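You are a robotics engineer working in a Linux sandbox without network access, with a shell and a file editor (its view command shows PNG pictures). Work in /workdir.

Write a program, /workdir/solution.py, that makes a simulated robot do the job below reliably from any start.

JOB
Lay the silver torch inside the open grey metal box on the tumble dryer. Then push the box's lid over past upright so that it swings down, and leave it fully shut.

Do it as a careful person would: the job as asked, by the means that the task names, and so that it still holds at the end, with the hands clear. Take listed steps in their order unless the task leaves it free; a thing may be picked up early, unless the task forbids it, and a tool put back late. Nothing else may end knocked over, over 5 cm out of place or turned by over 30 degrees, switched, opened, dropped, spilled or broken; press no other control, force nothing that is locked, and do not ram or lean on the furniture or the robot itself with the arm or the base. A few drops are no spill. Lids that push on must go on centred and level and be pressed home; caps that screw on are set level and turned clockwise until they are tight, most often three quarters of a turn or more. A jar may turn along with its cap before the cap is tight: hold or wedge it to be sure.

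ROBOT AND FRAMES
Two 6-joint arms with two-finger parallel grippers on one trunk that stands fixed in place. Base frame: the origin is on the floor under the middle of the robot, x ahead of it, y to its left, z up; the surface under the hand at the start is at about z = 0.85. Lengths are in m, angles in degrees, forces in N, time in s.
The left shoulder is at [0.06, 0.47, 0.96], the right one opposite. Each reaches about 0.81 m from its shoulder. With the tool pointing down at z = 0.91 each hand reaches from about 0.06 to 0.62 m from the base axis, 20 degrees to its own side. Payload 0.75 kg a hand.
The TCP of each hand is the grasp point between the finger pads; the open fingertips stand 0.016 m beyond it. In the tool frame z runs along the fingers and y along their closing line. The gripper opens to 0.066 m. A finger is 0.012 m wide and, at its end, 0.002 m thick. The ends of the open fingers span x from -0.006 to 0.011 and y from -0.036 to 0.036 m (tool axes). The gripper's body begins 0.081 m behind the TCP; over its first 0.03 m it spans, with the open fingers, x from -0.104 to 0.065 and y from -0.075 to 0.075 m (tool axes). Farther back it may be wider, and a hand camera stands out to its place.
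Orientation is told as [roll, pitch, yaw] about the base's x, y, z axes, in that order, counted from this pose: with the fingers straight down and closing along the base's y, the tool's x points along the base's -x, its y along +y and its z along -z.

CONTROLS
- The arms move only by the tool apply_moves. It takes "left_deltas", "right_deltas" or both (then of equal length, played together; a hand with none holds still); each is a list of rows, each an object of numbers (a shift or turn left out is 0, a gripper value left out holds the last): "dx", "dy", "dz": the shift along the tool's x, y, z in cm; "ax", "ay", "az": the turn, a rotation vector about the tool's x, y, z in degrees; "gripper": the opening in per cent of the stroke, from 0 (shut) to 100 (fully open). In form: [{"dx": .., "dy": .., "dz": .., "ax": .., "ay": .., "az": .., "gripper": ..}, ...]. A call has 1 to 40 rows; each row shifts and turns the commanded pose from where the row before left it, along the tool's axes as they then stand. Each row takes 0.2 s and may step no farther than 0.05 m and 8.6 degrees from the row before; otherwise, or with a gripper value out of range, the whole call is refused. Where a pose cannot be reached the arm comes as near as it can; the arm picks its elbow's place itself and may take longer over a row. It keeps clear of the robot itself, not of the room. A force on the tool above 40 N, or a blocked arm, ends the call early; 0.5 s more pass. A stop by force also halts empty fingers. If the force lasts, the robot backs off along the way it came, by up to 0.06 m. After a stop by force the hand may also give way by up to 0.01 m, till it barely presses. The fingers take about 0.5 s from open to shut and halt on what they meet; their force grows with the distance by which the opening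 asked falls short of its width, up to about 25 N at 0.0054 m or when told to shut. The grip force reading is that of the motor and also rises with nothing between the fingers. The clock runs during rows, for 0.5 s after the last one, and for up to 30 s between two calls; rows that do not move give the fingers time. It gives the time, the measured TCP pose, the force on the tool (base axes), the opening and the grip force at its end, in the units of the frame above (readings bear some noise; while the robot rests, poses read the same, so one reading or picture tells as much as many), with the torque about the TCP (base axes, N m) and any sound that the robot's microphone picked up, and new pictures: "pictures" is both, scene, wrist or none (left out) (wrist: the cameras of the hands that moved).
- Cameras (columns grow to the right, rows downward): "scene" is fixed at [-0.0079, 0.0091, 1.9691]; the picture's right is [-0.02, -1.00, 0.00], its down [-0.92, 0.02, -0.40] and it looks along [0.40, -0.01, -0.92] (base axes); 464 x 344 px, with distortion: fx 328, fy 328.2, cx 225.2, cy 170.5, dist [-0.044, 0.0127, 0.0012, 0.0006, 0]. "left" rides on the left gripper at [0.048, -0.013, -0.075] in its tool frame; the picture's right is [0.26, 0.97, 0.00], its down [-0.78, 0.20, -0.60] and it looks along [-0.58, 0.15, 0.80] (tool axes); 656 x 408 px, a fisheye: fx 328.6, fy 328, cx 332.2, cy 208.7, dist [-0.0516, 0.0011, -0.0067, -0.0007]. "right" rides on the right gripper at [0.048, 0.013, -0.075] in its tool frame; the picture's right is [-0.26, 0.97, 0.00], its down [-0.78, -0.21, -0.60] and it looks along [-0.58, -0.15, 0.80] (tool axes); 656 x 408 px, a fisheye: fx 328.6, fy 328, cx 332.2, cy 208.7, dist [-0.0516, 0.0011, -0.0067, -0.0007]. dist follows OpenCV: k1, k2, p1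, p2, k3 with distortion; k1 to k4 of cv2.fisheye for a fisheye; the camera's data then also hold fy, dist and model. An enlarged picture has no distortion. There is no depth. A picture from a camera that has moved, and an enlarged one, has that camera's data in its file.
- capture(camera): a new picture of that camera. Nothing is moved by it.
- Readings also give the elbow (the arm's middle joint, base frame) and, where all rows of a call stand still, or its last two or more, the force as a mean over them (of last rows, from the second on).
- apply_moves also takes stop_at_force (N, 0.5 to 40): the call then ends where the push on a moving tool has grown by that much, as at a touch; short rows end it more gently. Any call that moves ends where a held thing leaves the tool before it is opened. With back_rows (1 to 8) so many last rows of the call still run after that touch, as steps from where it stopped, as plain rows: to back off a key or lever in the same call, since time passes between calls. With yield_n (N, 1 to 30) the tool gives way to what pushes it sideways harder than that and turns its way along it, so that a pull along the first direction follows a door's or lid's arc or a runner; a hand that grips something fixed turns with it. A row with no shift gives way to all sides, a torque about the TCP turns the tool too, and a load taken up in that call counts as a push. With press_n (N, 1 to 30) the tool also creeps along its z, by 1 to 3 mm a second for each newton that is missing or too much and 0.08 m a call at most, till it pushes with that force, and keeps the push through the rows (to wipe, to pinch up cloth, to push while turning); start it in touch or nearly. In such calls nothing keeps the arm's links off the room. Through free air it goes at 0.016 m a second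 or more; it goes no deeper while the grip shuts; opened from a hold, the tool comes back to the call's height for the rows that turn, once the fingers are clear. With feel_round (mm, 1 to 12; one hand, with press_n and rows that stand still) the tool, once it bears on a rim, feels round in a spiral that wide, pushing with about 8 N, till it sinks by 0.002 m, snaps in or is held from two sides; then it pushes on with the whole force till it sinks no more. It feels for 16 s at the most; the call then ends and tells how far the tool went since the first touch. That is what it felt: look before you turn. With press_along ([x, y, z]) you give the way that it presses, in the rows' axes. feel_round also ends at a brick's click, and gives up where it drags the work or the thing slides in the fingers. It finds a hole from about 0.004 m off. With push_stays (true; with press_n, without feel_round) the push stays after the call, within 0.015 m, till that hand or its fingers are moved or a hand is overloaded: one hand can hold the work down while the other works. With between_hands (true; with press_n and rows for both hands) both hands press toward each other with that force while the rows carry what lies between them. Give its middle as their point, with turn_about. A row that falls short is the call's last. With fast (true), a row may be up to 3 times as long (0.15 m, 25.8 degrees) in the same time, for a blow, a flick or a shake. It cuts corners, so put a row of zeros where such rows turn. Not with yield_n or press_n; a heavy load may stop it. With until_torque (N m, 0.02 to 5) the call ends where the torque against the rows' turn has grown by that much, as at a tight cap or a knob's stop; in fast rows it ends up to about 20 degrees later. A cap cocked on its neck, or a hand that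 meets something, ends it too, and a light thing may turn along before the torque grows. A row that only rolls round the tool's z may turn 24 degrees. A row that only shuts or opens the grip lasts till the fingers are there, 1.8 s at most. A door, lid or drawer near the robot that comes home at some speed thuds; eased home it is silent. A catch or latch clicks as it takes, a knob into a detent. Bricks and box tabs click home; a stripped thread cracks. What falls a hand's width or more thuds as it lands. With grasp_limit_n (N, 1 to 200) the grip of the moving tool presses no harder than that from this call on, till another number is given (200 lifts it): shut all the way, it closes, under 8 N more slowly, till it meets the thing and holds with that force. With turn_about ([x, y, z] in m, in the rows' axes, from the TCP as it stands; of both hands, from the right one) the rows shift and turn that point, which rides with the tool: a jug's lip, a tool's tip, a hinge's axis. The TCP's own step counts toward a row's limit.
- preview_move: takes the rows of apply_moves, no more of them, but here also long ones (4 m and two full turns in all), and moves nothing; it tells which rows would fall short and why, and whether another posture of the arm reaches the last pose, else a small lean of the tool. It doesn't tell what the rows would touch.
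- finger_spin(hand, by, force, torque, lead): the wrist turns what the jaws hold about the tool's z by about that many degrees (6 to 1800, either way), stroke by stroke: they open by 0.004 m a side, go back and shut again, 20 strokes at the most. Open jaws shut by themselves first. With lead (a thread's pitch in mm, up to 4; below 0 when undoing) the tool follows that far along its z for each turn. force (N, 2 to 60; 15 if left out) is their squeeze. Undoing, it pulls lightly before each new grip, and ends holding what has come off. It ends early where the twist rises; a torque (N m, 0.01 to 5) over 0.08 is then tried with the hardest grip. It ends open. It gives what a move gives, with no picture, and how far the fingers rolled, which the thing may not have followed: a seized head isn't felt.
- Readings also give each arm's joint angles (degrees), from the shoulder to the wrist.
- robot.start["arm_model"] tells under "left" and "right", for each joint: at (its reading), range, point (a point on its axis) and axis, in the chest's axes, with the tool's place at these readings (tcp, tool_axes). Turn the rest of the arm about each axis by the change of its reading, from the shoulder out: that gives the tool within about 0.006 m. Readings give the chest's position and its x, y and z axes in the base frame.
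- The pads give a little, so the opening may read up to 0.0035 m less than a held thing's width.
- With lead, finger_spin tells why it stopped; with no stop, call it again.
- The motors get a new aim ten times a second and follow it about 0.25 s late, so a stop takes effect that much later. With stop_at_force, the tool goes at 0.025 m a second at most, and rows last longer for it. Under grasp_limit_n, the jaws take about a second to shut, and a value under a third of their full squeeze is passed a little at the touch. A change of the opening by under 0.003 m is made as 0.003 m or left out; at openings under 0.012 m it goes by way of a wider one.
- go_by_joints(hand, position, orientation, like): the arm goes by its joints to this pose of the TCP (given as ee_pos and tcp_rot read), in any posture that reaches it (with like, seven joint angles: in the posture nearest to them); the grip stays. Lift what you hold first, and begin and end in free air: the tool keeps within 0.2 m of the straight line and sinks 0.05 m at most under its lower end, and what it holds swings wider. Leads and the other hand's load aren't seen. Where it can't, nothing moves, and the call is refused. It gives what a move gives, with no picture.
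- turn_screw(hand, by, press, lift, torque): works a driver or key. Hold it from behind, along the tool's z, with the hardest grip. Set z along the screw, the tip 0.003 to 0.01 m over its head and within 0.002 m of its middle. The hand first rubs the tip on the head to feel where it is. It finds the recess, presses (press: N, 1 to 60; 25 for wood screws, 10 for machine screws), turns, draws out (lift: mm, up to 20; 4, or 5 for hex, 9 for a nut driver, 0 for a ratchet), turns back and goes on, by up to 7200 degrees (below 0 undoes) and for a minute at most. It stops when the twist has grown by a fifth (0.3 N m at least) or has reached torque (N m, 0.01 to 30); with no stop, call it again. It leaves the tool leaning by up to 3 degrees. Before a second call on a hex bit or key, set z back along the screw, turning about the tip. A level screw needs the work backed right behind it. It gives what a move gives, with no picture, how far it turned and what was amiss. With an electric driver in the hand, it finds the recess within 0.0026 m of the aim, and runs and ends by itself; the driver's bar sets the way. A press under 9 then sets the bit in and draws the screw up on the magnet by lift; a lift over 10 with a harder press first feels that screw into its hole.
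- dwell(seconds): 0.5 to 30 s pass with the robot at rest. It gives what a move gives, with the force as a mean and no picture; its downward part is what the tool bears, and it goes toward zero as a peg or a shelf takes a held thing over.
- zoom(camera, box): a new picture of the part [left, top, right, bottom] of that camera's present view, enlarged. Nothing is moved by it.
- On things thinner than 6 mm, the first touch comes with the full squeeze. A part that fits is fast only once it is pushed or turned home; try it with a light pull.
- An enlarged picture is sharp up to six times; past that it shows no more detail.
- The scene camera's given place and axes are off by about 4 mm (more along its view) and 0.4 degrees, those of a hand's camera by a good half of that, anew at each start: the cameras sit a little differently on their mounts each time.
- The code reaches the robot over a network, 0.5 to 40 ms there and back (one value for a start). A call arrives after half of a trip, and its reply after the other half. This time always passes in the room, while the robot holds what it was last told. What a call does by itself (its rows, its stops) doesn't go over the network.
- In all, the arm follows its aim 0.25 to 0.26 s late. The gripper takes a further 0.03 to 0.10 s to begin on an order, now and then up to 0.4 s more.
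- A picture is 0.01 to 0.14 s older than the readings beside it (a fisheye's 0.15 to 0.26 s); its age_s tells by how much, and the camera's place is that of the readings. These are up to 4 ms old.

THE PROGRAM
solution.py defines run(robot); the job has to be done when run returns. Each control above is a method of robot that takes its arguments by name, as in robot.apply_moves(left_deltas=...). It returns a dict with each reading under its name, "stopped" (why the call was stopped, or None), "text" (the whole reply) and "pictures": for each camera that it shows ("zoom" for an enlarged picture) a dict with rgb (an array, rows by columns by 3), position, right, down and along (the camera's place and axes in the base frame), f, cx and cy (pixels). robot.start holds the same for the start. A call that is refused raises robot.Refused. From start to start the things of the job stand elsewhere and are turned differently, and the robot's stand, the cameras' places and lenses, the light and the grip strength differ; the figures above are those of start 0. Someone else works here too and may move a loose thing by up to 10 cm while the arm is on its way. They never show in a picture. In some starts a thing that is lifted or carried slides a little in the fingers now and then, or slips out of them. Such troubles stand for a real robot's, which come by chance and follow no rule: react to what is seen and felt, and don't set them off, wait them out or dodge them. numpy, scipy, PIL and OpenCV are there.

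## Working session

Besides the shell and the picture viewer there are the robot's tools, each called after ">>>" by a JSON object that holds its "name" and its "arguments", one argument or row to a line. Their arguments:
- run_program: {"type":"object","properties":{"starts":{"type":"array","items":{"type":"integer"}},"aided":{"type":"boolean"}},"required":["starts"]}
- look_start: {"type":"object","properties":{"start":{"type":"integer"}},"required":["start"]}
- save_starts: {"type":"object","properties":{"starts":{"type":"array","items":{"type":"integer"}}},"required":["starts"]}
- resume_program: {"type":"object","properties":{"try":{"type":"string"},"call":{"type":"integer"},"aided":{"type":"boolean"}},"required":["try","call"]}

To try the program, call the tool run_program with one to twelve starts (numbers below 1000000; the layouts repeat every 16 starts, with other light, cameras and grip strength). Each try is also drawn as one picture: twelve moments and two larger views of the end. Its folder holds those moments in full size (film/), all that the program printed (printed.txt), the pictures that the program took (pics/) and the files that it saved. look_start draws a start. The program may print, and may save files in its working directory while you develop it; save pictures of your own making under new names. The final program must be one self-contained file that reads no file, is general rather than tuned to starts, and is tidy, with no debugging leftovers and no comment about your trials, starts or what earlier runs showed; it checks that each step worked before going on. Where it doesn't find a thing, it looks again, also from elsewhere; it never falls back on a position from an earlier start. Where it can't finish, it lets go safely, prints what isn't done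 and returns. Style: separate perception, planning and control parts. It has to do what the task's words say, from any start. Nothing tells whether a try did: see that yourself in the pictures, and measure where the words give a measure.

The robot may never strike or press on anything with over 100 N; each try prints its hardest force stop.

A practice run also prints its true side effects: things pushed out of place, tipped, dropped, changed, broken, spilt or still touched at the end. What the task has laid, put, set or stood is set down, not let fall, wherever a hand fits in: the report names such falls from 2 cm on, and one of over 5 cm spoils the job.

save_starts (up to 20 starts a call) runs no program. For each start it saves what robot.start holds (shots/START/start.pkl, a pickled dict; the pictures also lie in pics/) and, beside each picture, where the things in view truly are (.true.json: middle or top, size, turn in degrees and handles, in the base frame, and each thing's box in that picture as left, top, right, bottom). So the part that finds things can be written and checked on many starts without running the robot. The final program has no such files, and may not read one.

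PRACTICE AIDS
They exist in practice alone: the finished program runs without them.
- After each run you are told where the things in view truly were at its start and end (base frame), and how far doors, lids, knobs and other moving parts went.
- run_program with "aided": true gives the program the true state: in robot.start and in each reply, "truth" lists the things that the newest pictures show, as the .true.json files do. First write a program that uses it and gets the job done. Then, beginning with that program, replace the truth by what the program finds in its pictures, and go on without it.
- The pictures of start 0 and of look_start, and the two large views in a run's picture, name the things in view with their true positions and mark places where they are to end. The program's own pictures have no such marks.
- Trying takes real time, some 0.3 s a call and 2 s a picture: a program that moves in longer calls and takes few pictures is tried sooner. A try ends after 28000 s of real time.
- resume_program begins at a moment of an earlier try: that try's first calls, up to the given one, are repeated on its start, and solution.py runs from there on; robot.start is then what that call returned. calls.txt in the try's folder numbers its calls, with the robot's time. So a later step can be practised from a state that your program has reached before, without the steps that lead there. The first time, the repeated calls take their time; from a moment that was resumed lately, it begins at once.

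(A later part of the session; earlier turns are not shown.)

```bash
cd /workdir/dev && ls && wc -l src/* *.py && cat src/1_geometry.py src/2a_core.py
```

```text
aided1.py
common.py
devlog.py
dv.py
feas.py
g.py
lib0.py
ov.py
show.py
src
t1.py
t2.py
t3.py
tp.py
tplan.py
  160 src/1_geometry.py
  313 src/2a_core.py
  178 src/3_planning.py
   90 src/4_arm.py
   60 aided1.py
   28 common.py
   21 devlog.py
   25 dv.py
   42 feas.py
   22 g.py
   37 lib0.py
   27 ov.py
   15 show.py
   11 t1.py
   55 t2.py
   18 t3.py
   17 tp.py
   10 tplan.py
 1129 total
"""Lay the torch in the open box on the dryer, then tip the box's lid shut.

The file has four parts: geometry, perception, planning and control. The scene
camera finds the things, the hand cameras place them against the fingers, the left
hand moves the torch and the right hand pushes the lid. Units: metres and degrees.
"""
from dataclasses import dataclass, replace

import cv2
import numpy as np

# ======================================================================================
# Geometry: shapes of the things and of the hand, and shared mathematics
# ======================================================================================

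TOP_Z = 0.85
UP = np.array([0.0, 0.0, 1.0])
TOOL_DOWN = np.diag([-1.0, 1.0, -1.0])
STROKE = 0.066

# Box frame: x along the hinge, y from the hinge to the lock, origin under its middle.
BOX_HALF = np.array([0.124, 0.0845])
BOX_HEIGHT = 0.0525
BOX_FLOOR = 0.004
BOX_WALL = 0.002
HINGE = np.array([0.0, -0.0855, 0.0535])
LID_DEPTH = 0.024
LID_OPEN = 105.0

# Torch frame: x along its axis towards the head, z towards the switch.
TORCH_STATIONS = np.array([-0.083, 0.023, 0.045, 0.083])
TORCH_RADII = np.array([0.015, 0.015, 0.022, 0.022])
TORCH_BALANCE = 0.01
TORCH_SLOPE = 3.2
TORCH_AXIS_HEIGHT = 0.0195
SWITCH_SPAN = (0.0, 0.018)
SWITCH_HALF_WIDTH = 0.0055


def rot(axis, degrees):
    """Rotation matrices about axis 0, 1 or 2, for a number or an array of angles."""
    angle = np.radians(np.asarray(degrees, float))
    i, j = (axis + 1) % 3, (axis + 2) % 3
    matrix = np.zeros(angle.shape + (3, 3))
    matrix[..., axis, axis] = 1
    matrix[..., i, i] = matrix[..., j, j] = np.cos(angle)
    matrix[..., j, i] = np.sin(angle)
    matrix[..., i, j] = -np.sin(angle)
    return matrix


def wrap(degrees):
    return (degrees + 180.0) % 360.0 - 180.0


def norm(vectors):
    return np.linalg.norm(vectors, axis=-1)


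def unit(vectors):
    return vectors / np.maximum(norm(vectors), 1e-12)[..., None]


def vec(*parts):
    return np.stack(np.broadcast_arrays(*parts), -1).astype(float)


def rotation_vector(matrix):
    return np.degrees(cv2.Rodrigues(matrix)[0].ravel())


@dataclass(frozen=True)
class Frame:
    """A rigid placement, or a batch of them along leading axes."""
    origin: np.ndarray
    axes: np.ndarray

    def __call__(self, points):
        return points @ np.swapaxes(self.axes, -1, -2) + self.origin[..., None, :]

    def __matmul__(self, inner):
        shift = (self.axes @ inner.origin[..., None])[..., 0]
        return Frame(self.origin + shift, self.axes @ inner.axes)

    def inverse(self):
        back = np.swapaxes(self.axes, -1, -2)
        return Frame(-(back @ self.origin[..., None])[..., 0], back)

    def shifted(self, shift):
        return Frame(self.origin + shift, self.axes)

    @property
    def heading(self):
        return np.degrees(np.arctan2(self.axes[..., 1, 0], self.axes[..., 0, 0]))


def tool_axes(yaw, pitch, roll):
    """Tool pointing down, then pitched towards the heading `yaw` and rolled about it."""
    return rot(2, yaw) @ rot(0, roll) @ rot(1, -np.asarray(pitch)) @ TOOL_DOWN


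def tool_angles(axes):
    """The yaw, pitch and roll of tool_axes."""
    m = axes @ TOOL_DOWN
    return np.degrees([np.arctan2(-m[0, 1], m[1, 1]), np.arctan2(m[2, 0], m[2, 2]),
                       np.arcsin(m[2, 1])])


def lying_torch(x, y, heading, ground=TOP_Z):
    return Frame(vec(x, y, ground + TORCH_AXIS_HEIGHT), rot(2, heading) @ rot(1, -TORCH_SLOPE))


def resting_torch(x, y, heading, box):
    """The torch at this place, borne by the top, the box's floor or the box's rim."""
    stations = np.linspace(-0.081, 0.081, 55)
    local = (box.inverse() @ lying_torch(x, y, heading))(vec(stations, 0, 0))
    inward = (BOX_HALF - np.abs(local[:, :2])).min(-1)
    ground = np.where(inward > 0, BOX_FLOOR, 0.0)
    if inward.max() > 0.008 and inward.min() < -0.004:
        ground[np.abs(inward) < 0.003] = BOX_HEIGHT
    height = TOP_Z + ground + torch_radius(stations)
    tail, head = np.ix_(np.flatnonzero(stations < TORCH_BALANCE), np.flatnonzero(stations > TORCH_BALANCE))
    slope = (height[head] - height[tail]) / (stations[head] - stations[tail])
    middle = height[tail] - slope * stations[tail]
    best = np.unravel_index((middle + slope * TORCH_BALANCE).argmax(), slope.shape)
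    rise = np.degrees(np.arctan(slope[best]))
    return Frame(vec(x, y, middle[best]), rot(2, heading) @ rot(1, -rise))


def standing_box(x, y, heading):
    return Frame(vec(x, y, TOP_Z), rot(2, heading))


def lid_frame(angle):
    """The lid in the box frame; at angle 0 its points have their box coordinates."""
    turn = rot(0, angle)
    return Frame(HINGE - turn @ HINGE, turn)


def torch_radius(station):
    return np.interp(station, TORCH_STATIONS, TORCH_RADII)


def maximise(score, mean, spread, rounds=25, count=400):
    """Cross-entropy search. `score` rates an array of parameter rows at once."""
    random = np.random.default_rng(0)
    mean, root = np.asarray(mean, float), np.diag(np.asarray(spread, float))
    best, best_value = mean, -np.inf
    for _ in range(rounds):
        rows = mean + random.standard_normal((count, len(mean))) @ root.T
        rows[0] = best
        values = score(rows)
        elite = rows[np.argsort(-values)[:count // 8]]
        best, best_value = elite[0], values.max()
        scatter = (elite - mean).T @ (elite - mean) / len(elite)
        root = np.linalg.cholesky(0.75 * scatter + 0.25 * root @ root.T)
        mean = elite.mean(0)
    return best, best_value


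# ======================================================================================
# Perception: the shapes of the box and the torch are fitted to the edges in pictures
# ======================================================================================

DIRECTIONS = 16


class EdgeMap:
    """For each direction, how well each pixel agrees with an edge that brightens that way."""

    def __init__(self, rgb, usable):
        self.usable = usable
        self.grey = rgb.astype(np.float32).mean(-1)
        smooth = cv2.GaussianBlur(np.log(self.grey + 12), (0, 0), 1.0)
        gx, gy = (cv2.Sobel(smooth, cv2.CV_32F, *order, scale=1 / 8) for order in ((1, 0), (0, 1)))
        size = np.hypot(gx, gy) + 1e-6
        rows, columns = np.indices(size.shape, np.float32)
        beside = [cv2.remap(size, columns + sign * gx / size, rows + sign * gy / size,
                            cv2.INTER_LINEAR) for sign in (-1, 1)]
        faint = max(3 * np.median(size[usable]), 0.008) if usable.any() else 1
        self.strength = (size >= np.maximum(*beside)) * usable * size ** 2 / (size ** 2 + faint ** 2)
        self.angle = np.degrees(np.arctan2(gy, gx))
        self.levels = {}

    def level(self, blur):
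        if blur not in self.levels:
            maps = []
            for direction in np.arange(DIRECTIONS) * 360 / DIRECTIONS:
                agreeing = self.strength * np.exp(-(wrap(self.angle - direction) / 24) ** 2)
                spread = cv2.GaussianBlur(agreeing.astype(np.float32), (0, 0), blur)
                maps.append(np.tanh(spread * blur * 3.2))
            maps = np.array(maps)
            self.levels[blur] = maps - maps.mean(0)
        return self.levels[blur]


@dataclass(frozen=True)
class Outline:
    """Edge samples of a thing. Seen along a ray, the side towards ray x tangent should be
    the brighter one; `reverse` is what an edge of the opposite sense counts."""
    points: np.ndarray
    tangents: np.ndarray
    weight: np.ndarray
    reverse: np.ndarray

    @staticmethod
    def join(parts):
        columns = [(points, np.broadcast_to(tangents, points.shape),
                    np.broadcast_to(weight, len(points)), np.broadcast_to(reverse, len(points)))
                   for points, tangents, weight, reverse in parts]
        return Outline(*(np.concatenate(column) for column in zip(*columns)))

    def only(self, keep):
        return Outline(self.points[keep], self.tangents[keep], self.weight[keep], self.reverse[keep])


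def direction_index(tangents):
    angle = np.degrees(np.arctan2(tangents[..., 1], tangents[..., 0])) + 90
    return np.round(angle * DIRECTIONS / 360).astype(int) % DIRECTIONS


class View:
    """A picture with its camera."""

    def __init__(self, picture):
        self.picture, self.rgb = picture, picture["rgb"]
        self.camera = Frame(np.array(picture["position"]),
                            np.column_stack([picture[k] for k in ("right", "down", "along")]))
        self.usable = np.zeros(self.rgb.shape[:2], bool)
        self.usable[3:-3, 3:-3] = True
        self._edges = None

    @property
    def edges(self):
        self._edges = self._edges or EdgeMap(self.rgb, self.usable)
        return self._edges

    def project(self, points):
        p = self.picture
        x, y, z = np.moveaxis((points - self.camera.origin) @ self.camera.axes, -1, 0)
        if p.get("model") == "fisheye":
            off_axis = np.maximum(np.hypot(x, y), 1e-9)
            angle = np.minimum(np.arctan2(off_axis, z), 1.4)
            scale = angle * np.polyval([*p["dist"][::-1], 1], angle ** 2) / off_axis
            a, b = x * scale, y * scale
        else:
            a, b = x / z, y / z
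            if p.get("model") == "radial":
                k1, k2, p1, p2, k3 = p["dist"]
                r2 = a * a + b * b
                gain = np.polyval([k3, k2, k1, 1], r2)
                a, b = (a * gain + 2 * p1 * a * b + p2 * (r2 + 2 * a * a),
                        b * gain + 2 * p2 * a * b + p1 * (r2 + 2 * b * b))
        return vec(p["cx"] + p["f"] * a, p["cy"] + p.get("fy", p["f"]) * b)

    def pixels(self, points):
        height, width = self.usable.shape
        u, v = np.moveaxis(np.round(self.project(points)).astype(int), -1, 0)
        return np.clip(v, 0, height - 1), np.clip(u, 0, width - 1)

    def sees(self, points):
        return self.usable[self.pixels(points)]

    def cover(self, points, margin):
        """The part of the picture that the points span."""
        hull = cv2.convexHull(np.round(self.project(points)).astype(np.int32))
        cover = np.zeros(self.usable.shape, np.uint8)
        cv2.fillConvexPoly(cover, hull, 1)
        cv2.polylines(cover, [hull], True, 1, 2 * margin)
        return cover > 0

    def matcher(self, outline, near, blur):
        """A function that rates placements of the outline, all close to `near`, from 0 to 1."""
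        points = near(outline.points)
        outline = outline.only(self.sees(points))
        points, ahead = near(outline.points), near(outline.points + 0.001 * outline.tangents)
        index = direction_index(self.project(ahead) - self.project(points))
        opposite = (index + DIRECTIONS // 2) % DIRECTIONS
        maps = self.edges.level(blur)
        weight = outline.weight / max(outline.weight.sum(), 10)

        def rate(frames):
            v, u = self.pixels(frames(outline.points))
            return np.maximum(maps[index, v, u], outline.reverse * maps[opposite, v, u]) @ weight

        return rate

    def from_above(self, centre, half, cell):
        """The level area round `centre` as a camera in the same place would see it, if it
        looked straight down. A thing then keeps its look wherever it lies in the area."""
        x, y = (np.arange(c + h, c - h, -cell) for c, h in zip(centre, half))
        grid = vec(x[:, None], y, centre[2])
        u, v = np.moveaxis(self.project(grid).astype(np.float32), -1, 0)
        rgb = cv2.remap(self.rgb, u, v, cv2.INTER_CUBIC, borderMode=cv2.BORDER_REPLICATE)
        eye = self.camera.origin
        plan = View({"rgb": rgb, "position": eye, "right": (0, -1, 0), "down": (-1, 0, 0),
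                     "along": (0, 0, -1), "f": (eye[2] - centre[2]) / cell,
                     "cx": (y[0] - eye[1]) / cell, "cy": (x[0] - eye[0]) / cell})
        plan.usable &= self.sees(grid)
        return plan, grid


class HandView(View):
    """A hand camera's picture, without the fingers and the dark rim of the lens."""

    def __init__(self, picture, tool, width):
        super().__init__(picture)
        self.tool = tool
        rows, columns = np.indices(self.usable.shape)
        self.usable &= np.hypot(columns - picture["cx"], rows - picture["cy"]) < 0.95 * picture["f"]
        fingers = np.zeros(self.usable.shape, bool)
        for side in (-1, 1):
            finger = [(x, side * (width / 2 + y), 0.016 - 0.062 * f) for f in np.linspace(0, 1.4, 12)
                      for x in (-0.006 - 0.022 * f, 0.011 + 0.019 * min(f, 1))
                      for y in (0, 0.002 + 0.03 * f)]
            fingers |= self.cover(tool(np.array(finger)), 9)
        grey = cv2.GaussianBlur(self.rgb.mean(-1), (0, 0), 1.5)
        black = fingers & (grey < 1.5 * np.percentile(grey[fingers & self.usable], 35) + 6)
        self.usable &= cv2.dilate(black.astype(np.uint8), np.ones((11, 11))) == 0


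def rectangle_edges(half, z, step=0.008):
    """Points and tangents round a level rectangle, without its rounded corners."""
    points, tangents = [], []
    for axis, sign in ((0, 1), (0, -1), (1, 1), (1, -1)):
        reach = half[axis] - 0.012
        along = np.linspace(-reach, reach, int(2 * reach / step) + 1)
        points.append(vec(along, sign * half[1], z) if axis == 0 else vec(sign * half[0], along, z))
        tangents.append(np.tile(np.eye(3)[axis] * (sign if axis == 0 else -sign), (len(along), 1)))
    return np.concatenate(points), np.concatenate(tangents)


def shell_hit(eye, rays, closed_z, open_z):
    """Distance along each ray to a tray with the box's footprint; infinite where it misses."""
    low, high = vec(*-BOX_HALF, min(closed_z, open_z)), vec(*BOX_HALF, max(closed_z, open_z))
    nearest = np.full(len(rays), np.inf)
    for axis, place in ((0, low[0]), (0, high[0]), (1, low[1]), (1, high[1]), (2, closed_z)):
        distance = (place - eye[axis]) / (rays[:, axis] + 1e-12)
        hit = eye + distance[:, None] * rays
        inside = ((hit > low - 1e-6) & (hit < high + 1e-6)).all(-1) & (distance > 0)
        nearest = np.where(inside, np.minimum(nearest, distance), nearest)
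    return nearest


def box_outline(eye, lid_angle, parts=("body", "lid")):
    """The edges of the box that can be seen from `eye`, in the box frame."""
    lid, lid_top = lid_frame(lid_angle), HINGE[2] + LID_DEPTH
    edges = []
    if "body" in parts:
        edges += [(*rectangle_edges(BOX_HALF, BOX_HEIGHT), 1.3, 1),
                  (*rectangle_edges(BOX_HALF - 0.002, 0.001), 0.25, 1),
                  (*rectangle_edges(BOX_HALF - 0.005, BOX_FLOOR), 0.8, 1)]
    if "lid" in parts:
        for z in (HINGE[2], lid_top):
            points, tangents = rectangle_edges(BOX_HALF, z)
            edges.append((lid(points), tangents @ lid.axes.T, 1, 1))
    edges = Outline.join(edges)

    def first_hit(points):
        rays = unit(points - eye)
        return np.minimum(shell_hit(eye, rays, BOX_FLOOR, BOX_HEIGHT),
                          shell_hit(lid.inverse()(eye[None])[0], rays @ lid.axes, lid_top, HINGE[2]))

    aside = 0.004 * unit(np.cross(edges.points - eye, edges.tangents))
    free = [np.isinf(first_hit(edges.points + sign * aside)) for sign in (1, -1)]
    against_room = free[0] != free[1]
    tangents = np.where((against_room & free[1])[:, None], -edges.tangents, edges.tangents)
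    outline = Outline(edges.points, tangents, edges.weight * np.where(against_room, 1, 0.4),
                      np.where(against_room, 0.5, 1))
    return outline.only(first_hit(edges.points) > norm(edges.points - eye) - 0.003)


def torch_outline(eye, switch=True):
    """The edges of the torch that can be seen from `eye`, in the torch frame."""
    axis = np.array([1.0, 0, 0])
    towards = unit(eye * (0, 1, 1))
    across = np.cross(axis, towards)
    parts = []
    stations = np.linspace(-0.078, 0.08, 40)
    flare = (torch_radius(stations + 0.001) - torch_radius(stations - 0.001)) / 0.002
    radii = torch_radius(stations)
    lean = np.clip((radii + flare * (eye[0] - stations)) / norm(eye[1:]), -0.95, 0.95)[:, None]
    for side in (-1, 1):
        outward = lean * towards + side * np.sqrt(1 - lean ** 2) * across
        parts.append((stations[:, None] * axis + radii[:, None] * outward,
                      axis + flare[:, None] * outward, 1 + (stations > TORCH_STATIONS[1]) * 0.5, 1))
    angles = np.radians(np.linspace(-60, 60, 8))[:, None]
    outward = np.cos(angles) * towards + np.sin(angles) * across
    for station, weight in ((-0.082, 1), (-0.064, 0.3), (0.053, 0.3), (0.059, 0.3), (0.066, 0.3), (0.083, 1)):
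        facing = abs(station) > 0.08 and (eye[0] - station) * station > 0
        rim = -outward if facing else outward
        parts.append((station * axis + torch_radius(station) * rim, np.cross(axis, rim), weight, 1))
    if switch:
        start, end = SWITCH_SPAN
        long, short = np.linspace(start + 0.003, end - 0.003, 5), np.linspace(-0.003, 0.003, 3)
        top = TORCH_RADII[0] + 0.001
        for side, tip in ((1, end), (-1, start)):
            parts.append((vec(long, side * SWITCH_HALF_WIDTH, top), -side * axis, 2, 0))
            parts.append((vec(tip, short, top), vec(0, side, 0), 2, 0))
    return Outline.join(parts)


def eye_in(frame, view):
    return frame.inverse()(view.camera.origin[None])[0]


def fit(views, outline_at, place, start, spread, blurs, prior=0.0):
    """Search, coarse to fine, for the parameters with which `place(view, rows)` makes an
    outline match the views. Returns them and the match. `prior` is the cost of straying
    from `start` by one `spread`."""
    start, spread = np.asarray(start, float), np.asarray(spread, float)
    row = start
    for blur in blurs:
        nears = [place(view, row) for view in views]
        rates = [view.matcher(outline_at(eye_in(near, view)), near, blur)
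                 for view, near in zip(views, nears)]

        def match(rows):
            return np.mean([rate(place(view, rows)) for view, rate in zip(views, rates)], 0)

        row, _ = maximise(lambda rows: match(rows) - prior * (((rows - start) / spread) ** 2).sum(-1),
                          row, spread * max(blur / blurs[0], 0.25), 14, 50 * len(start) + 50)
    return row, float(match(row))


def sweep(view, outline_at, place, centre, half, cell, count):
    """Try `place(x, y, heading)` all over an area. Returns the best few x, y, heading."""
    plan, grid = view.from_above(centre, half, cell)
    height, width = plan.usable.shape
    pad = int(0.3 / cell)
    maps = np.pad(plan.edges.level(1.6), ((0, 0), (pad, pad), (pad, pad)))
    middle = plan.project(np.asarray(centre))
    best, best_heading = np.full((height, width), -np.inf), np.zeros((height, width))
    for heading in range(-180, 180, 5):
        frame = place(centre[0], centre[1], heading)
        outline = outline_at(eye_in(frame, plan)).only(slice(None, None, 2))
        pixels = plan.project(frame(outline.points))
        index = direction_index(plan.project(frame(outline.points + 0.001 * outline.tangents)) - pixels)
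        corners = np.clip(np.round(pixels - middle).astype(int) + pad, 0, 2 * pad)
        total = np.zeros((height, width), np.float32)
        for (u, v), k, weight, reverse in zip(corners, index, outline.weight, outline.reverse):
            window = maps[:, v:v + height, u:u + width]
            opposite = window[(k + DIRECTIONS // 2) % DIRECTIONS]
            total += float(weight) * np.maximum(window[k], float(reverse) * opposite)
        total /= outline.weight.sum()
        best_heading[total > best] = heading
        best = np.maximum(best, total)
    found = []
    for _ in range(count):
        at = np.unravel_index(best.argmax(), best.shape)
        found.append(np.array([*grid[at][:2], best_heading[at]]))
        best[norm(grid - grid[at]) < 0.025] = -np.inf
    return found


def bias_of(rows):
    """Rows of shift and turn as a Frame: how a hand truly lies from where it is read."""
    return Frame(rows[..., :3], rot(2, rows[..., 5]) @ rot(1, rows[..., 4]) @ rot(0, rows[..., 3]))


def truly(tool, bias):
    return Frame(tool.origin + bias.origin, bias.axes @ tool.axes)


def as_read(tool, bias):
    return Frame(tool.origin - bias.origin, bias.axes.T @ tool.axes)


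def apparent(thing, view, bias):
    """Where a thing seems to be in a hand's picture when the hand has this bias."""
    return view.tool @ truly(view.tool, bias).inverse() @ thing
```

```bash
cd /workdir/dev && cat src/3_planning.py src/4_arm.py
```

```text
# ======================================================================================
# Planning: where the hands go
# ======================================================================================

SHOULDER = {"left": np.array([0.06, 0.47, 0.96]), "right": np.array([0.06, -0.47, 0.96])}
UPPER_ARM, FOREARM, HAND_LENGTH = 0.306, 0.300, 0.200
REACH = 0.592           # shoulder to wrist, with the elbow still a little bent
WRIST_BEND = (22.0, 120.0)
WRIST_ROLL = 150.0
AMPLE = 0.025           # clearance beyond this earns nothing
GRIP_RISE = 0.005       # the TCP's height over the torch's axis
RELEASE_WIDTH = 0.046


def hand_outline(width):
    """Points on the hand's outside in the tool frame: (fingers, body, hand camera)."""
    fingers = [(x, side * (width / 2 + 0.002 + 0.028 * f), 0.016 - 0.071 * f)
               for side in (-1, 1) for f in np.linspace(0, 1, 6)
               for x in (-0.006 - 0.021 * f, 0.011 + 0.019 * f)]
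    rail = [(x, y, -0.076) for x in (-0.022, 0.022) for y in np.linspace(-0.075, 0.075, 9)]
    housing = [(x, y, z) for x, z in ((-0.1, -0.097), (-0.112, -0.12), (-0.065, -0.11))
               for y in (-0.022, 0.022)]
    wrist = [(x, y, z) for x in (-0.035, 0.035) for y in (-0.035, 0.035) for z in (-0.14, -0.2)]
    camera = [(x, y, z) for x, z in ((0.052, -0.074), (0.066, -0.085), (0.042, -0.08))
              for y in (-0.023, 0.0, 0.023)]
    return np.array(fingers), np.array(rail + housing + wrist), np.array(camera)


def wrist_offset(side, tool):
    return tool.origin - HAND_LENGTH * tool.axes[..., 2] - SHOULDER[side]


def strain(side, tool):
    """0 for a pose that the arm takes with ease, else how far it is off, roughly in metres."""
    wrist = wrist_offset(side, tool)
    span = norm(wrist)
    out, elbow_axis = unit(wrist), unit(np.cross(UP, wrist))
    cosine = (span ** 2 + FOREARM ** 2 - UPPER_ARM ** 2) / (2 * span * FOREARM)
    droop = np.arccos(np.clip(cosine, -1, 1))[..., None]
    forearm = out * np.cos(droop) + np.cross(elbow_axis, out) * np.sin(droop)
    pointing = tool.axes[..., 2]
    bend_axis = unit(np.cross(forearm, pointing))
    bend = np.degrees(np.arccos(np.clip((forearm * pointing).sum(-1), -1, 1)))
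    roll = np.degrees(np.arccos(np.clip((bend_axis * tool.axes[..., 1]).sum(-1), -1, 1)))
    twist = np.degrees(np.arccos(np.clip((bend_axis * elbow_axis).sum(-1), -1, 1)))
    excess = (np.maximum(WRIST_BEND[0] - bend, 0) + np.maximum(bend - WRIST_BEND[1], 0)
              + np.maximum(roll - WRIST_ROLL, 0) + np.maximum(twist - 90, 0))
    return np.maximum(span - REACH, 0) + 0.001 * excess


def leaned_into_reach(side, tool):
    """The same TCP, with the wrist leaned towards the shoulder as far as reach demands."""
    for _ in range(60):
        wrist = wrist_offset(side, tool)
        if norm(wrist) <= REACH:
            break
        lean = unit(np.cross(tool.axes[:, 2], wrist)) * np.radians(0.5)
        tool = Frame(tool.origin, cv2.Rodrigues(lean)[0] @ tool.axes)
    return tool


def block_distance(points, centre, half):
    beyond = np.abs(points - centre) - half
    return norm(np.maximum(beyond, 0)) + np.minimum(beyond.max(-1), 0)


def clearance(points, scene):
    """The least distance from the points to the box's walls, its lid and the clutter."""
    local = scene.box.inverse()(points)
    aside = np.abs(block_distance(local[..., :2], 0, BOX_HALF - BOX_WALL / 2)) - BOX_WALL / 2
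    least = np.hypot(aside, np.maximum(local[..., 2] - BOX_HEIGHT, 0))
    in_lid = lid_frame(scene.lid).inverse()(local)
    lid = block_distance(in_lid, UP * (HINGE[2] + LID_DEPTH / 2), (*BOX_HALF, LID_DEPTH / 2))
    least = np.minimum(least, lid)
    for x, y, radius, height in scene.clutter:
        beyond = vec(norm(points[..., :2] - (x, y)) - radius, points[..., 2] - TOP_Z - height)
        least = np.minimum(least, norm(np.maximum(beyond, 0)) + np.minimum(beyond.max(-1), 0))
    return least.min(-1)


def torch_clearance(points, torch):
    local = torch.inverse()(points)
    radial = norm(local[..., 1:]) - torch_radius(local[..., 0])
    axial = np.maximum(np.abs(local[..., 0]) - TORCH_STATIONS[-1], 0)
    return np.where(axial > 0, np.hypot(np.maximum(radial, 0), axial), radial).min(-1)


def room_in_box(torch, box):
    """How far the torch's sides are inside the box's walls; below 0 where they are not."""
    ends = (box.inverse() @ torch)(vec(TORCH_STATIONS[[0, -1]], 0, 0))
    along = unit(ends[..., 1, :2] - ends[..., 0, :2])[..., None, ::-1]
    extent = np.abs(ends[..., :2]) + np.abs(along) * TORCH_RADII[[0, -1], None]
    return (BOX_HALF - BOX_WALL - extent).min((-1, -2))


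def lowest_point(torch):
    centres = torch(vec(TORCH_STATIONS, 0, 0))[..., 2]
    level = norm(torch.axes[..., :2, 0])[..., None]
    return (centres - TORCH_RADII * level).min(-1)


def grip_on(station, pitch, facing):
    """The torch in the tool frame, for fingers at `station` that point to the head
    (facing 0) or to the tail (facing 180)."""
    tool = Frame(vec(station, 0, GRIP_RISE), tool_axes(facing, pitch, 0))
    return tool.inverse()


def laying_pose(grip, box, x, y, yaw, roll, tip):
    """The tool pose that rests the held torch on the box's floor at x, y of the box frame.
    `tip` is how far the torch then is from its natural slope."""
    axis = TOOL_DOWN @ grip.axes[..., :, 0:1]
    forward = np.sign(axis[..., 0, 0])
    rise = np.degrees(np.arcsin(axis[..., 2, 0])) * forward
    axes = tool_axes(yaw, forward * TORCH_SLOPE - rise + tip, roll)
    torch = Frame(box(vec(x, y, 0)[..., None, :])[..., 0, :], axes @ grip.axes)
    torch = torch.shifted(vec(0, 0, box.origin[2] + BOX_FLOOR - lowest_point(torch)))
    return torch @ grip.inverse()


def rate_laying(side, grip, scene, rows):
    x, y, yaw, roll, tip = rows.T
    tool = laying_pose(grip, scene.box, x, y, yaw, roll, tip)
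    outline = tool(np.vstack(hand_outline(RELEASE_WIDTH)))
    hand = clearance(outline, scene)
    room = room_in_box(tool @ grip, scene.box)
    scrape = np.maximum(scene.box.origin[2] + BOX_FLOOR - outline[..., 2].min(-1), 0)
    margin = np.minimum(np.minimum(hand, room), AMPLE) + 0.05 * (hand + room)
    return margin - 5 * strain(side, tool) - 2 * scrape - 2e-5 * roll ** 2 - 4e-4 * tip ** 2


def rate_grasp(side, grip, scene):
    tool = scene.torch @ grip.inverse()
    fingers, body, camera = (tool(part) for part in hand_outline(STROKE))
    around = clearance(np.concatenate([fingers, body, camera], -2), scene)
    over_torch = torch_clearance(camera, scene.torch) + 0.008
    margin = np.minimum(np.minimum(around, over_torch), AMPLE)
    above = tool.shifted(0.06 * UP - 0.04 * tool.axes[..., 2])
    return margin - 5 * strain(side, tool) - strain(side, above)


def outward_heading(side, point):
    away = point - SHOULDER[side]
    return np.degrees(np.arctan2(away[1], away[0]))


def laying_guess(side, box):
    """Start and spread of the search for x, y, yaw, roll and tip."""
    outward = outward_heading(side, box.origin)
    lengthwise = outward + wrap(2 * (box.heading - outward)) / 2
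    return [0, 0, (lengthwise + outward) / 2, 0, 0], [0.015, 0.015, 20, 4, 1]


def plan_grasp(side, scene):
    """The grip that leaves the most room both at the pick and in the box, and its rating."""
    mean, spread = laying_guess(side, scene.box)
    options = []
    for facing in (0, 180):
        def rate(rows):
            station, pitch = rows[:, 0], rows[:, 1]
            grip = grip_on(np.clip(station, -0.035, 0.0), np.clip(pitch, -25, 48), facing)
            pick, lay = rate_grasp(side, grip, scene), rate_laying(side, grip, scene, rows[:, 2:])
            return (np.minimum(pick, lay) + 0.2 * (pick + lay)
                    - 12 * (station + 0.012) ** 2 - 4e-6 * (pitch - 15) ** 2)

        row, rating = maximise(rate, [-0.012, 20] + mean, [0.008, 15] + spread, 30, 300)
        options.append((rating, grip_on(np.clip(row[0], -0.035, 0.0), np.clip(row[1], -25, 48), facing)))
    rating, grip = max(options, key=lambda option: option[0])
    return grip, rating


def plan_laying(side, grip, scene):
    """The tool pose that lays the held torch in the box, and its rating."""
    row, rating = maximise(lambda rows: rate_laying(side, grip, scene, rows),
                           *laying_guess(side, scene.box), 30, 300)
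    return laying_pose(grip, scene.box, *row), rating


# ======================================================================================
# Control: moving the arms and doing the job step by step
# ======================================================================================

class Arm:
    """Turns poses into rows of apply_moves and keeps track of the arm's aim."""

    def __init__(self, robot, side):
        self.robot, self.side = robot, side
        self.reply = robot.start
        self.aim = self.home = self.pose

    @property
    def pose(self):
        roll, pitch, yaw = self.reply[f"{self.side}_tcp_rot"]
        axes = rot(2, yaw) @ rot(1, pitch) @ rot(0, roll) @ TOOL_DOWN
        return Frame(np.array(self.reply[f"{self.side}_ee_pos"]), axes)

    @property
    def width(self):
        return self.reply[f"{self.side}_grip_width"]

    def path(self, start, goal, step):
        """Poses from start to goal; the yaw goes the way that the wrist's roll allows."""
        ends = []
        for tool in (start, goal):
            angles, outward = tool_angles(tool.axes), outward_heading(self.side, tool.origin)
            angles[0] = outward + wrap(angles[0] - outward)
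            ends.append(angles)
        count = int(np.ceil(max(norm(goal.origin - start.origin) / step,
                                np.abs(ends[1] - ends[0]).sum() / 6, 1)))
        poses = [Frame(start.origin + f * (goal.origin - start.origin),
                       tool_axes(*(ends[0] + f * (ends[1] - ends[0]))))
                 for f in np.arange(1, count + 1) / count]
        return [leaned_into_reach(self.side, pose) for pose in poses]

    def move(self, *goals, step=0.025, **options):
        """Go through the goals. False if the robot stopped or fell short on the way."""
        rows = []
        for goal in goals:
            for pose in self.path(self.aim, goal, step):
                rows += rows_between(self.aim, pose, elbow_rows(self.side, self.aim, pose))
                self.aim = pose
        return self.play(rows + [{"dx": 0.0}], **options)

    def travel(self, *goals, step=0.025):
        """Move through free air. A stop there comes from the joints' friction: go on slower."""
        for goal in goals:
            if not any(self.move(goal, step=step / slower) for slower in (1, 2, 4, 4)):
                return False
        return True

    def play(self, rows, **options):
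        for first in range(0, len(rows), 40):
            self.reply = self.robot.apply_moves(
                **{f"{self.side}_deltas": rows[first:first + 40]}, **options)
            if self.reply["stopped"] or "out of reach" in self.reply["text"]:
                self.aim = self.pose
                return False
        return True

    def set_opening(self, width):
        return self.play([{"gripper": 100 * width / STROKE}, {"dx": 0.0}, {"dx": 0.0}])

    def picture(self):
        self.reply = {**self.reply, **self.robot.capture(camera=self.side)}
        return self.reply["pictures"][self.side]


def elbow_rows(side, start, goal):
    """Rows needed to turn a nearly straight elbow slowly, as its friction reads as force."""
    spans = np.array([norm(wrist_offset(side, tool)) for tool in (start, goal)])
    bends = 2 * np.degrees(np.arccos(np.minimum(spans / (UPPER_ARM + FOREARM), 1)))
    return abs(bends[1] - bends[0]) / np.interp(bends.min(), (25, 40, 60), (1, 2.5, 10))


def rows_between(start, goal, at_least):
    """Rows of apply_moves, each short enough, that lead from one pose to another."""
    change = start.inverse() @ goal
    turn = rotation_vector(change.axes)
    count = int(np.ceil(max(norm(change.origin) / 0.045, norm(turn) / 8, at_least, 1)))
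    back = cv2.Rodrigues(np.radians(-turn / count))[0]
    shift, rows = 100 * change.origin / count, []
    for _ in range(count):
        values = map(float, [*shift, *turn / count])
        rows.append(dict(zip(("dx", "dy", "dz", "ax", "ay", "az"), values)))
        shift = back @ shift
    return rows
```

```bash
cd /workdir/dev && cat aided1.py devlog.py common.py show.py dv.py t3.py; nproc; free -g
```

```text
from types import SimpleNamespace as NS
def zoom(robot,c,half):
    cam=robot.start['pictures']['scene']; d=np.array(c)-cam['position']; z=d@cam['along']
    u=cam['cx']+cam['f']*(d@cam['right'])/z,cam['cy']+cam['f']*(d@cam['down'])/z; r=cam['f']*half/z
    return robot.zoom(camera='scene',box=[int(max(0,u[0]-r*4/3)),int(max(0,u[1]-r)),int(min(464,u[0]+r*4/3)),int(min(344,u[1]+r))])
def st(tag,a,rep=None):
    e=a.pose.origin-a.aim.origin
    t=[x for x in (rep or {}).get('truth',[]) if x['name']=='torch']
    ins=''
    if t:
        loc=a.pose.inverse()(np.array([t[0]['centre']]))[0]; ins=f"torch {t[0]['centre']} {t[0]['yaw']} {t[0]['tilt']} in tool {np.round(loc*1000)}"
    if tag in ('grip','lift','hover','open') or tag[:2]=='dn': print(f'{tag:6s}',np.round(a.pose.origin,3),'e',np.round(e*1000).astype(int),'F',np.round(a.reply[a.side+'_force']).astype(int),'w',a.width,ins)
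def run(robot):
    S=NS(clutter=[])
    def upd(rep):
        for x in rep.get('truth',[]):
            if x['name']=='torch': S.torch=lying_torch(*x['centre'][:2],x['yaw'])
            if x['name']=='cash box' and 'top' in x: S.box=standing_box(*x['top'][:2],x['yaw']-180)
            if x['name']=='cash box lid': S.lid=x['now']
    def pic(a,tag):
        robot.notes['tag']=tag; a.picture(); st(tag,a,a.reply); upd(a.reply)
    def zm(tag,c,h):
        robot.notes['tag']=tag; upd(zoom(robot,c,h))
    upd(robot.start)
    L,R=Arm(robot,'left'),Arm(robot,'right')
    b=S.box.origin
    zm('wide',b+[0,0.14,0.02],0.27); zm('box',b+[0,-0.04,0.06],0.19); zm('torch',S.torch.origin,0.12)
    grip,_=plan_grasp('left',S); lay,_=plan_laying('left',grip,S); ya=tool_angles(lay.axes)
    L.travel(Frame(b+[-0.17,0.17,0.2],tool_axes(-50,10,0))); pic(L,'cal0')
    L.travel(Frame(b+[-0.13,0.06,0.16],tool_axes(ya[0],ya[1],0))); pic(L,'cal1')
    L.travel(Frame(b+[-0.08,0.02,0.11],tool_axes(ya[0],ya[1],0))); pic(L,'cal2')
    L.travel(L.aim.shifted(0.06*UP))
    for k in range(3):
        before=S.torch
        grip,_=plan_grasp('left',S); tool=S.torch@grip.inverse()
        back=lambda d: tool.shifted(d*0.6*UP-d*0.45*tool.axes[:,2])
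        L.travel(back(0.17),back(0.09)); pic(L,'look')
        if norm(S.torch.origin-before.origin)>0.004: print('MOVED'); continue
        L.travel(back(0.045)); pic(L,'pre')
        if norm(S.torch.origin-before.origin)>0.004: print('MOVED'); continue
        break
    L.travel(tool,step=0.012)
    L.set_opening(0); pic(L,'grip')
    L.travel(tool.shifted(0.095*UP),step=0.015); pic(L,'lift')
    lay,_=plan_laying('left',grip,S)
    L.travel(lay.shifted(0.095*UP)); st('carry',L)
    L.travel(lay.shifted(0.065*UP),step=0.012); pic(L,'hover'); zm('hoverz',b+[0,0,0.06],0.19)
    L.travel(lay.shifted(0.02*UP),step=0.012)
    for h in (0.008,0.002,-0.004):
        L.travel(lay.shifted(h*UP),step=0.006); st('dn%d'%(h*1000),L)
    
    L.set_opening(RELEASE_WIDTH); pic(L,'open')
    L.travel(lay.shifted(0.1*UP),step=0.015)
    L.travel(L.home.shifted(-0.0*UP)); L.set_opening(STROKE); zm('inbox',b+[0,-0.04,0.06],0.19)
    R.set_opening(0)
    at=lambda y,z: Frame(S.box(np.array([[-0.06,y,z]]))[0],tool_axes(S.box.heading+65,45,0))
    R.travel(Frame(b+[-0.2,-0.3,0.25],tool_axes(45,15,0))); pic(R,'rcal');R.travel(at(-0.21,0.195)); pic(R,'behind')
    for y in (-0.03,):
        R.travel(at(y,0.195),step=0.012); pic(R,'push'); print('lid',S.lid)
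    R.travel(Frame(b+[-0.22,-0.1,0.16],tool_axes(25,25,0)));pic(R,'rshut');R.travel(R.home); zm('shut',b+[0,-0.04,0.06],0.19); print('lid',S.lid)

import pickle as _pk
class _Spy:
    def __init__(s, r):
        s._r = r; s.start = r.start; s.Refused = r.Refused; s.log = [('start', {}, r.start, {})]; s.notes = {}
    def __getattr__(s, n):
        f = getattr(s._r, n)
        def g(**k):
            rep = f(**k); s.log.append((n, k, rep, dict(s.notes))); s.notes.clear()
            extra = [l for l in rep['text'].split('\n') if not l.startswith(('stops so far', 'stopped in', 'time', 'left_', 'right_', 'chest', 'right joints', 'left joints'))]
            if n == 'apply_moves' and (extra or rep['stopped']): print('   !', len(s.log) - 1, rep.get('time'), rep['stopped'], extra)
            return rep
        return g
_run = run
_print = print
_out = open("out.txt", "w")
def print(*a): _print(*a, file=_out, flush=True)
def run(robot):
    spy = _Spy(robot)
    try: _run(spy)
    finally: _pk.dump(spy.log, open('log.pkl', 'wb'))
import numpy as np, cv2, pickle, json
def project(cam, P):
    P=np.asarray(P,float); d=P-np.asarray(cam['position'])
    x=d@np.asarray(cam['right']); y=d@np.asarray(cam['down']); z=d@np.asarray(cam['along'])
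    f=cam['f']; fy=cam.get('fy',f); k=cam.get('dist'); m=cam.get('model')
    if m=='fisheye':
        r=np.hypot(x,y); th=np.arctan2(r,z); t2=th*th
        td=th*(1+t2*(k[0]+t2*(k[1]+t2*(k[2]+t2*k[3])))); s=td/np.maximum(r,1e-9)
        a,b=x*s,y*s
    else:
        a,b=x/z,y/z
        if k is not None and len(k)>=5:
            r2=a*a+b*b; g=1+r2*(k[0]+r2*(k[1]+r2*k[4]))
            a,b=a*g+2*k[2]*a*b+k[3]*(r2+2*a*a), b*g+k[2]*(r2+2*b*b)+2*k[3]*a*b
    return np.stack([cam['cx']+f*a,cam['cy']+fy*b],-1)
def top(cam,z=0.87,x0=0.2,x1=0.9,y0=-0.35,y1=0.55,res=0.002):
    xs=np.arange(x1,x0,-res); ys=np.arange(y1,y0,-res)
    X,Y=np.meshgrid(xs,ys,indexing='ij')
    uv=project(cam,np.stack([X,Y,np.full_like(X,z)],-1)).astype(np.float32)
    return cv2.remap(cam['rgb'],uv[...,0],uv[...,1],cv2.INTER_CUBIC)
def start(i): return pickle.load(open(f'/workdir/shots/{i}/start.pkl','rb'))
def truth(i,c='scene'): return {x['name']:x for x in json.load(open(f'/workdir/shots/{i}/pics/000_{c}.true.json'))['things']}
def save(p,a): cv2.imwrite(p,a[...,::-1])
def grid(ims,n):
    h=max(i.shape[0] for i in ims); w=max(i.shape[1] for i in ims)
    W=np.zeros((h*((len(ims)+n-1)//n),w*n,3),np.uint8)
    for j,i in enumerate(ims): W[(j//n)*h:(j//n)*h+i.shape[0],(j%n)*w:(j%n)*w+i.shape[1]]=i
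    return W
from common import *
import sys
def load(run): return pickle.load(open(f'/workdir/runs/{run}/log.pkl','rb'))
def pics(run):
    for i,(n,k,rep,notes) in enumerate(load(run)):
        if n=='start': continue
        for c,q in rep.get('pictures',{}).items(): yield i,notes.get('tag',''),c,q,rep
if __name__=='__main__':
    ims=[]
    for run in sys.argv[1].split(','):
        for i,tag,c,q,rep in pics(run):
            if tag in sys.argv[2].split(','):
                im=q['rgb'].copy(); cv2.putText(im,f'{run[4:]} {i} {tag}',(5,15),0,0.6,(255,255,0)); ims.append(im)
    g=grid(ims,int(sys.argv[3])); s=float(sys.argv[4]) if len(sys.argv)>4 else 1
    save('/tmp/a.png',cv2.resize(g,None,fx=s,fy=s,interpolation=cv2.INTER_AREA))
from common import *
from show import load,pics
import time,glob
for f in sorted(glob.glob('/workdir/dev/src/[123]*.py')): exec(open(f).read())
def tool_of(rep,side):
    r,p,y=rep[side+'_tcp_rot']; return Frame(np.array(rep[side+'_ee_pos']),rot(2,y)@rot(1,p)@rot(0,r)@TOOL_DOWN)
def views(run):
    last=None; T={}
    for i,(n,k,rep,notes) in enumerate(load(run)):
        if 'left_ee_pos' in rep: last=rep
        for x in rep.get('truth',[]):
            if x['name']=='torch': T['torch']=lying_torch(*x['centre'][:2],x['yaw'],ground=x['centre'][2]-0.022); T['tt']=x
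            if x['name']=='cash box' and 'top' in x: T['box']=standing_box(*x['top'][:2],x['yaw']-180)
            if x['name']=='cash box lid': T['lid']=x['now']
        for c,q in rep.get('pictures',{}).items():
            if n=='start' and c!='scene': continue
            v=HandView(q,tool_of(last,c),last[c+'_grip_width']) if c in('left','right') else View(q)
            v.rep=last
            yield notes.get('tag',n),v,dict(T)
def paint(v,items,txt=''):
    im=v.rgb.copy(); im[~v.usable]=im[~v.usable]//2+np.array([0,0,60],np.uint8)
    for pts,col in items:
        for u in v.project(pts): cv2.circle(im,(int(round(u[0])),int(round(u[1]))),1,col,-1)
    cv2.putText(im,txt,(5,15),0,0.55,(255,255,0),2); return im
def out(ims,n,s=1): save('/tmp/a.png',cv2.resize(grid(ims,n),None,fx=s,fy=s,interpolation=cv2.INTER_AREA))
from dv import *
import sys
def scenes():
    for i in range(16):
        T=truth(i); yield i,View(start(i)['pictures']['scene']),dict(box=standing_box(*T['cash box']['top'][:2],T['cash box']['yaw']-180),torch=lying_torch(*T['torch']['centre'][:2],T['torch']['yaw']))
    for s in (16,18,20,22,25,29,30,31):
        for tag,v,T in views(f'005_start{s}'):
            if tag=='wide': yield s,v,T
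def err(r,f): return '(%d,%d,%d)'%(*(1000*(r[:2]-f.origin[:2])),wrap(r[2]-f.heading))
for i,v,T in scenes():
    t0=time.time()
    bo=lambda e:box_outline(e,105)
    c=sweep(v,bo,standing_box,(0.52,0,0.903),(0.42,0.55),0.005,3)
    r=[fit([v],bo,lambda v,r:standing_box(*r.T),x,(.006,.006,3),(2,1)) for x in c]
    t1=time.time()
    c=sweep(v,torch_outline,lying_torch,(0.52,0.1,0.87),(0.38,0.5),0.0025,3)
    q=[fit([v],torch_outline,lambda v,r:lying_torch(*r.T),x,(.004,.004,3),(1.5,0.8)) for x in c]
    print(i,'B',' '.join(err(a,T['box'])+'%.2f'%m for a,m in r[:2]),'| T',' '.join(err(a,T['torch'])+'%.2f'%m for a,m in q),'%.1f %.1f'%(t1-t0,time.time()-t1))
2
               total        used        free      shared  buff/cache   available
Mem:               3           0           3           0           0           3
Swap:              0           0           0
```

```bash
cd /workdir/dev && python show.py 005_start16,005_start18,005_start20,005_start22,005_start25,005_start29,005_start30,005_start31 wide 3 1.0 && cp /tmp/a.png /tmp/w.png && python show.py 005_start16,005_start18,005_start20,005_start22,005_start25,005_start29,005_start30,005_start31 torch 3 1.0 && cp /tmp/a.png /tmp/t.png
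```

```text
(no output)
```

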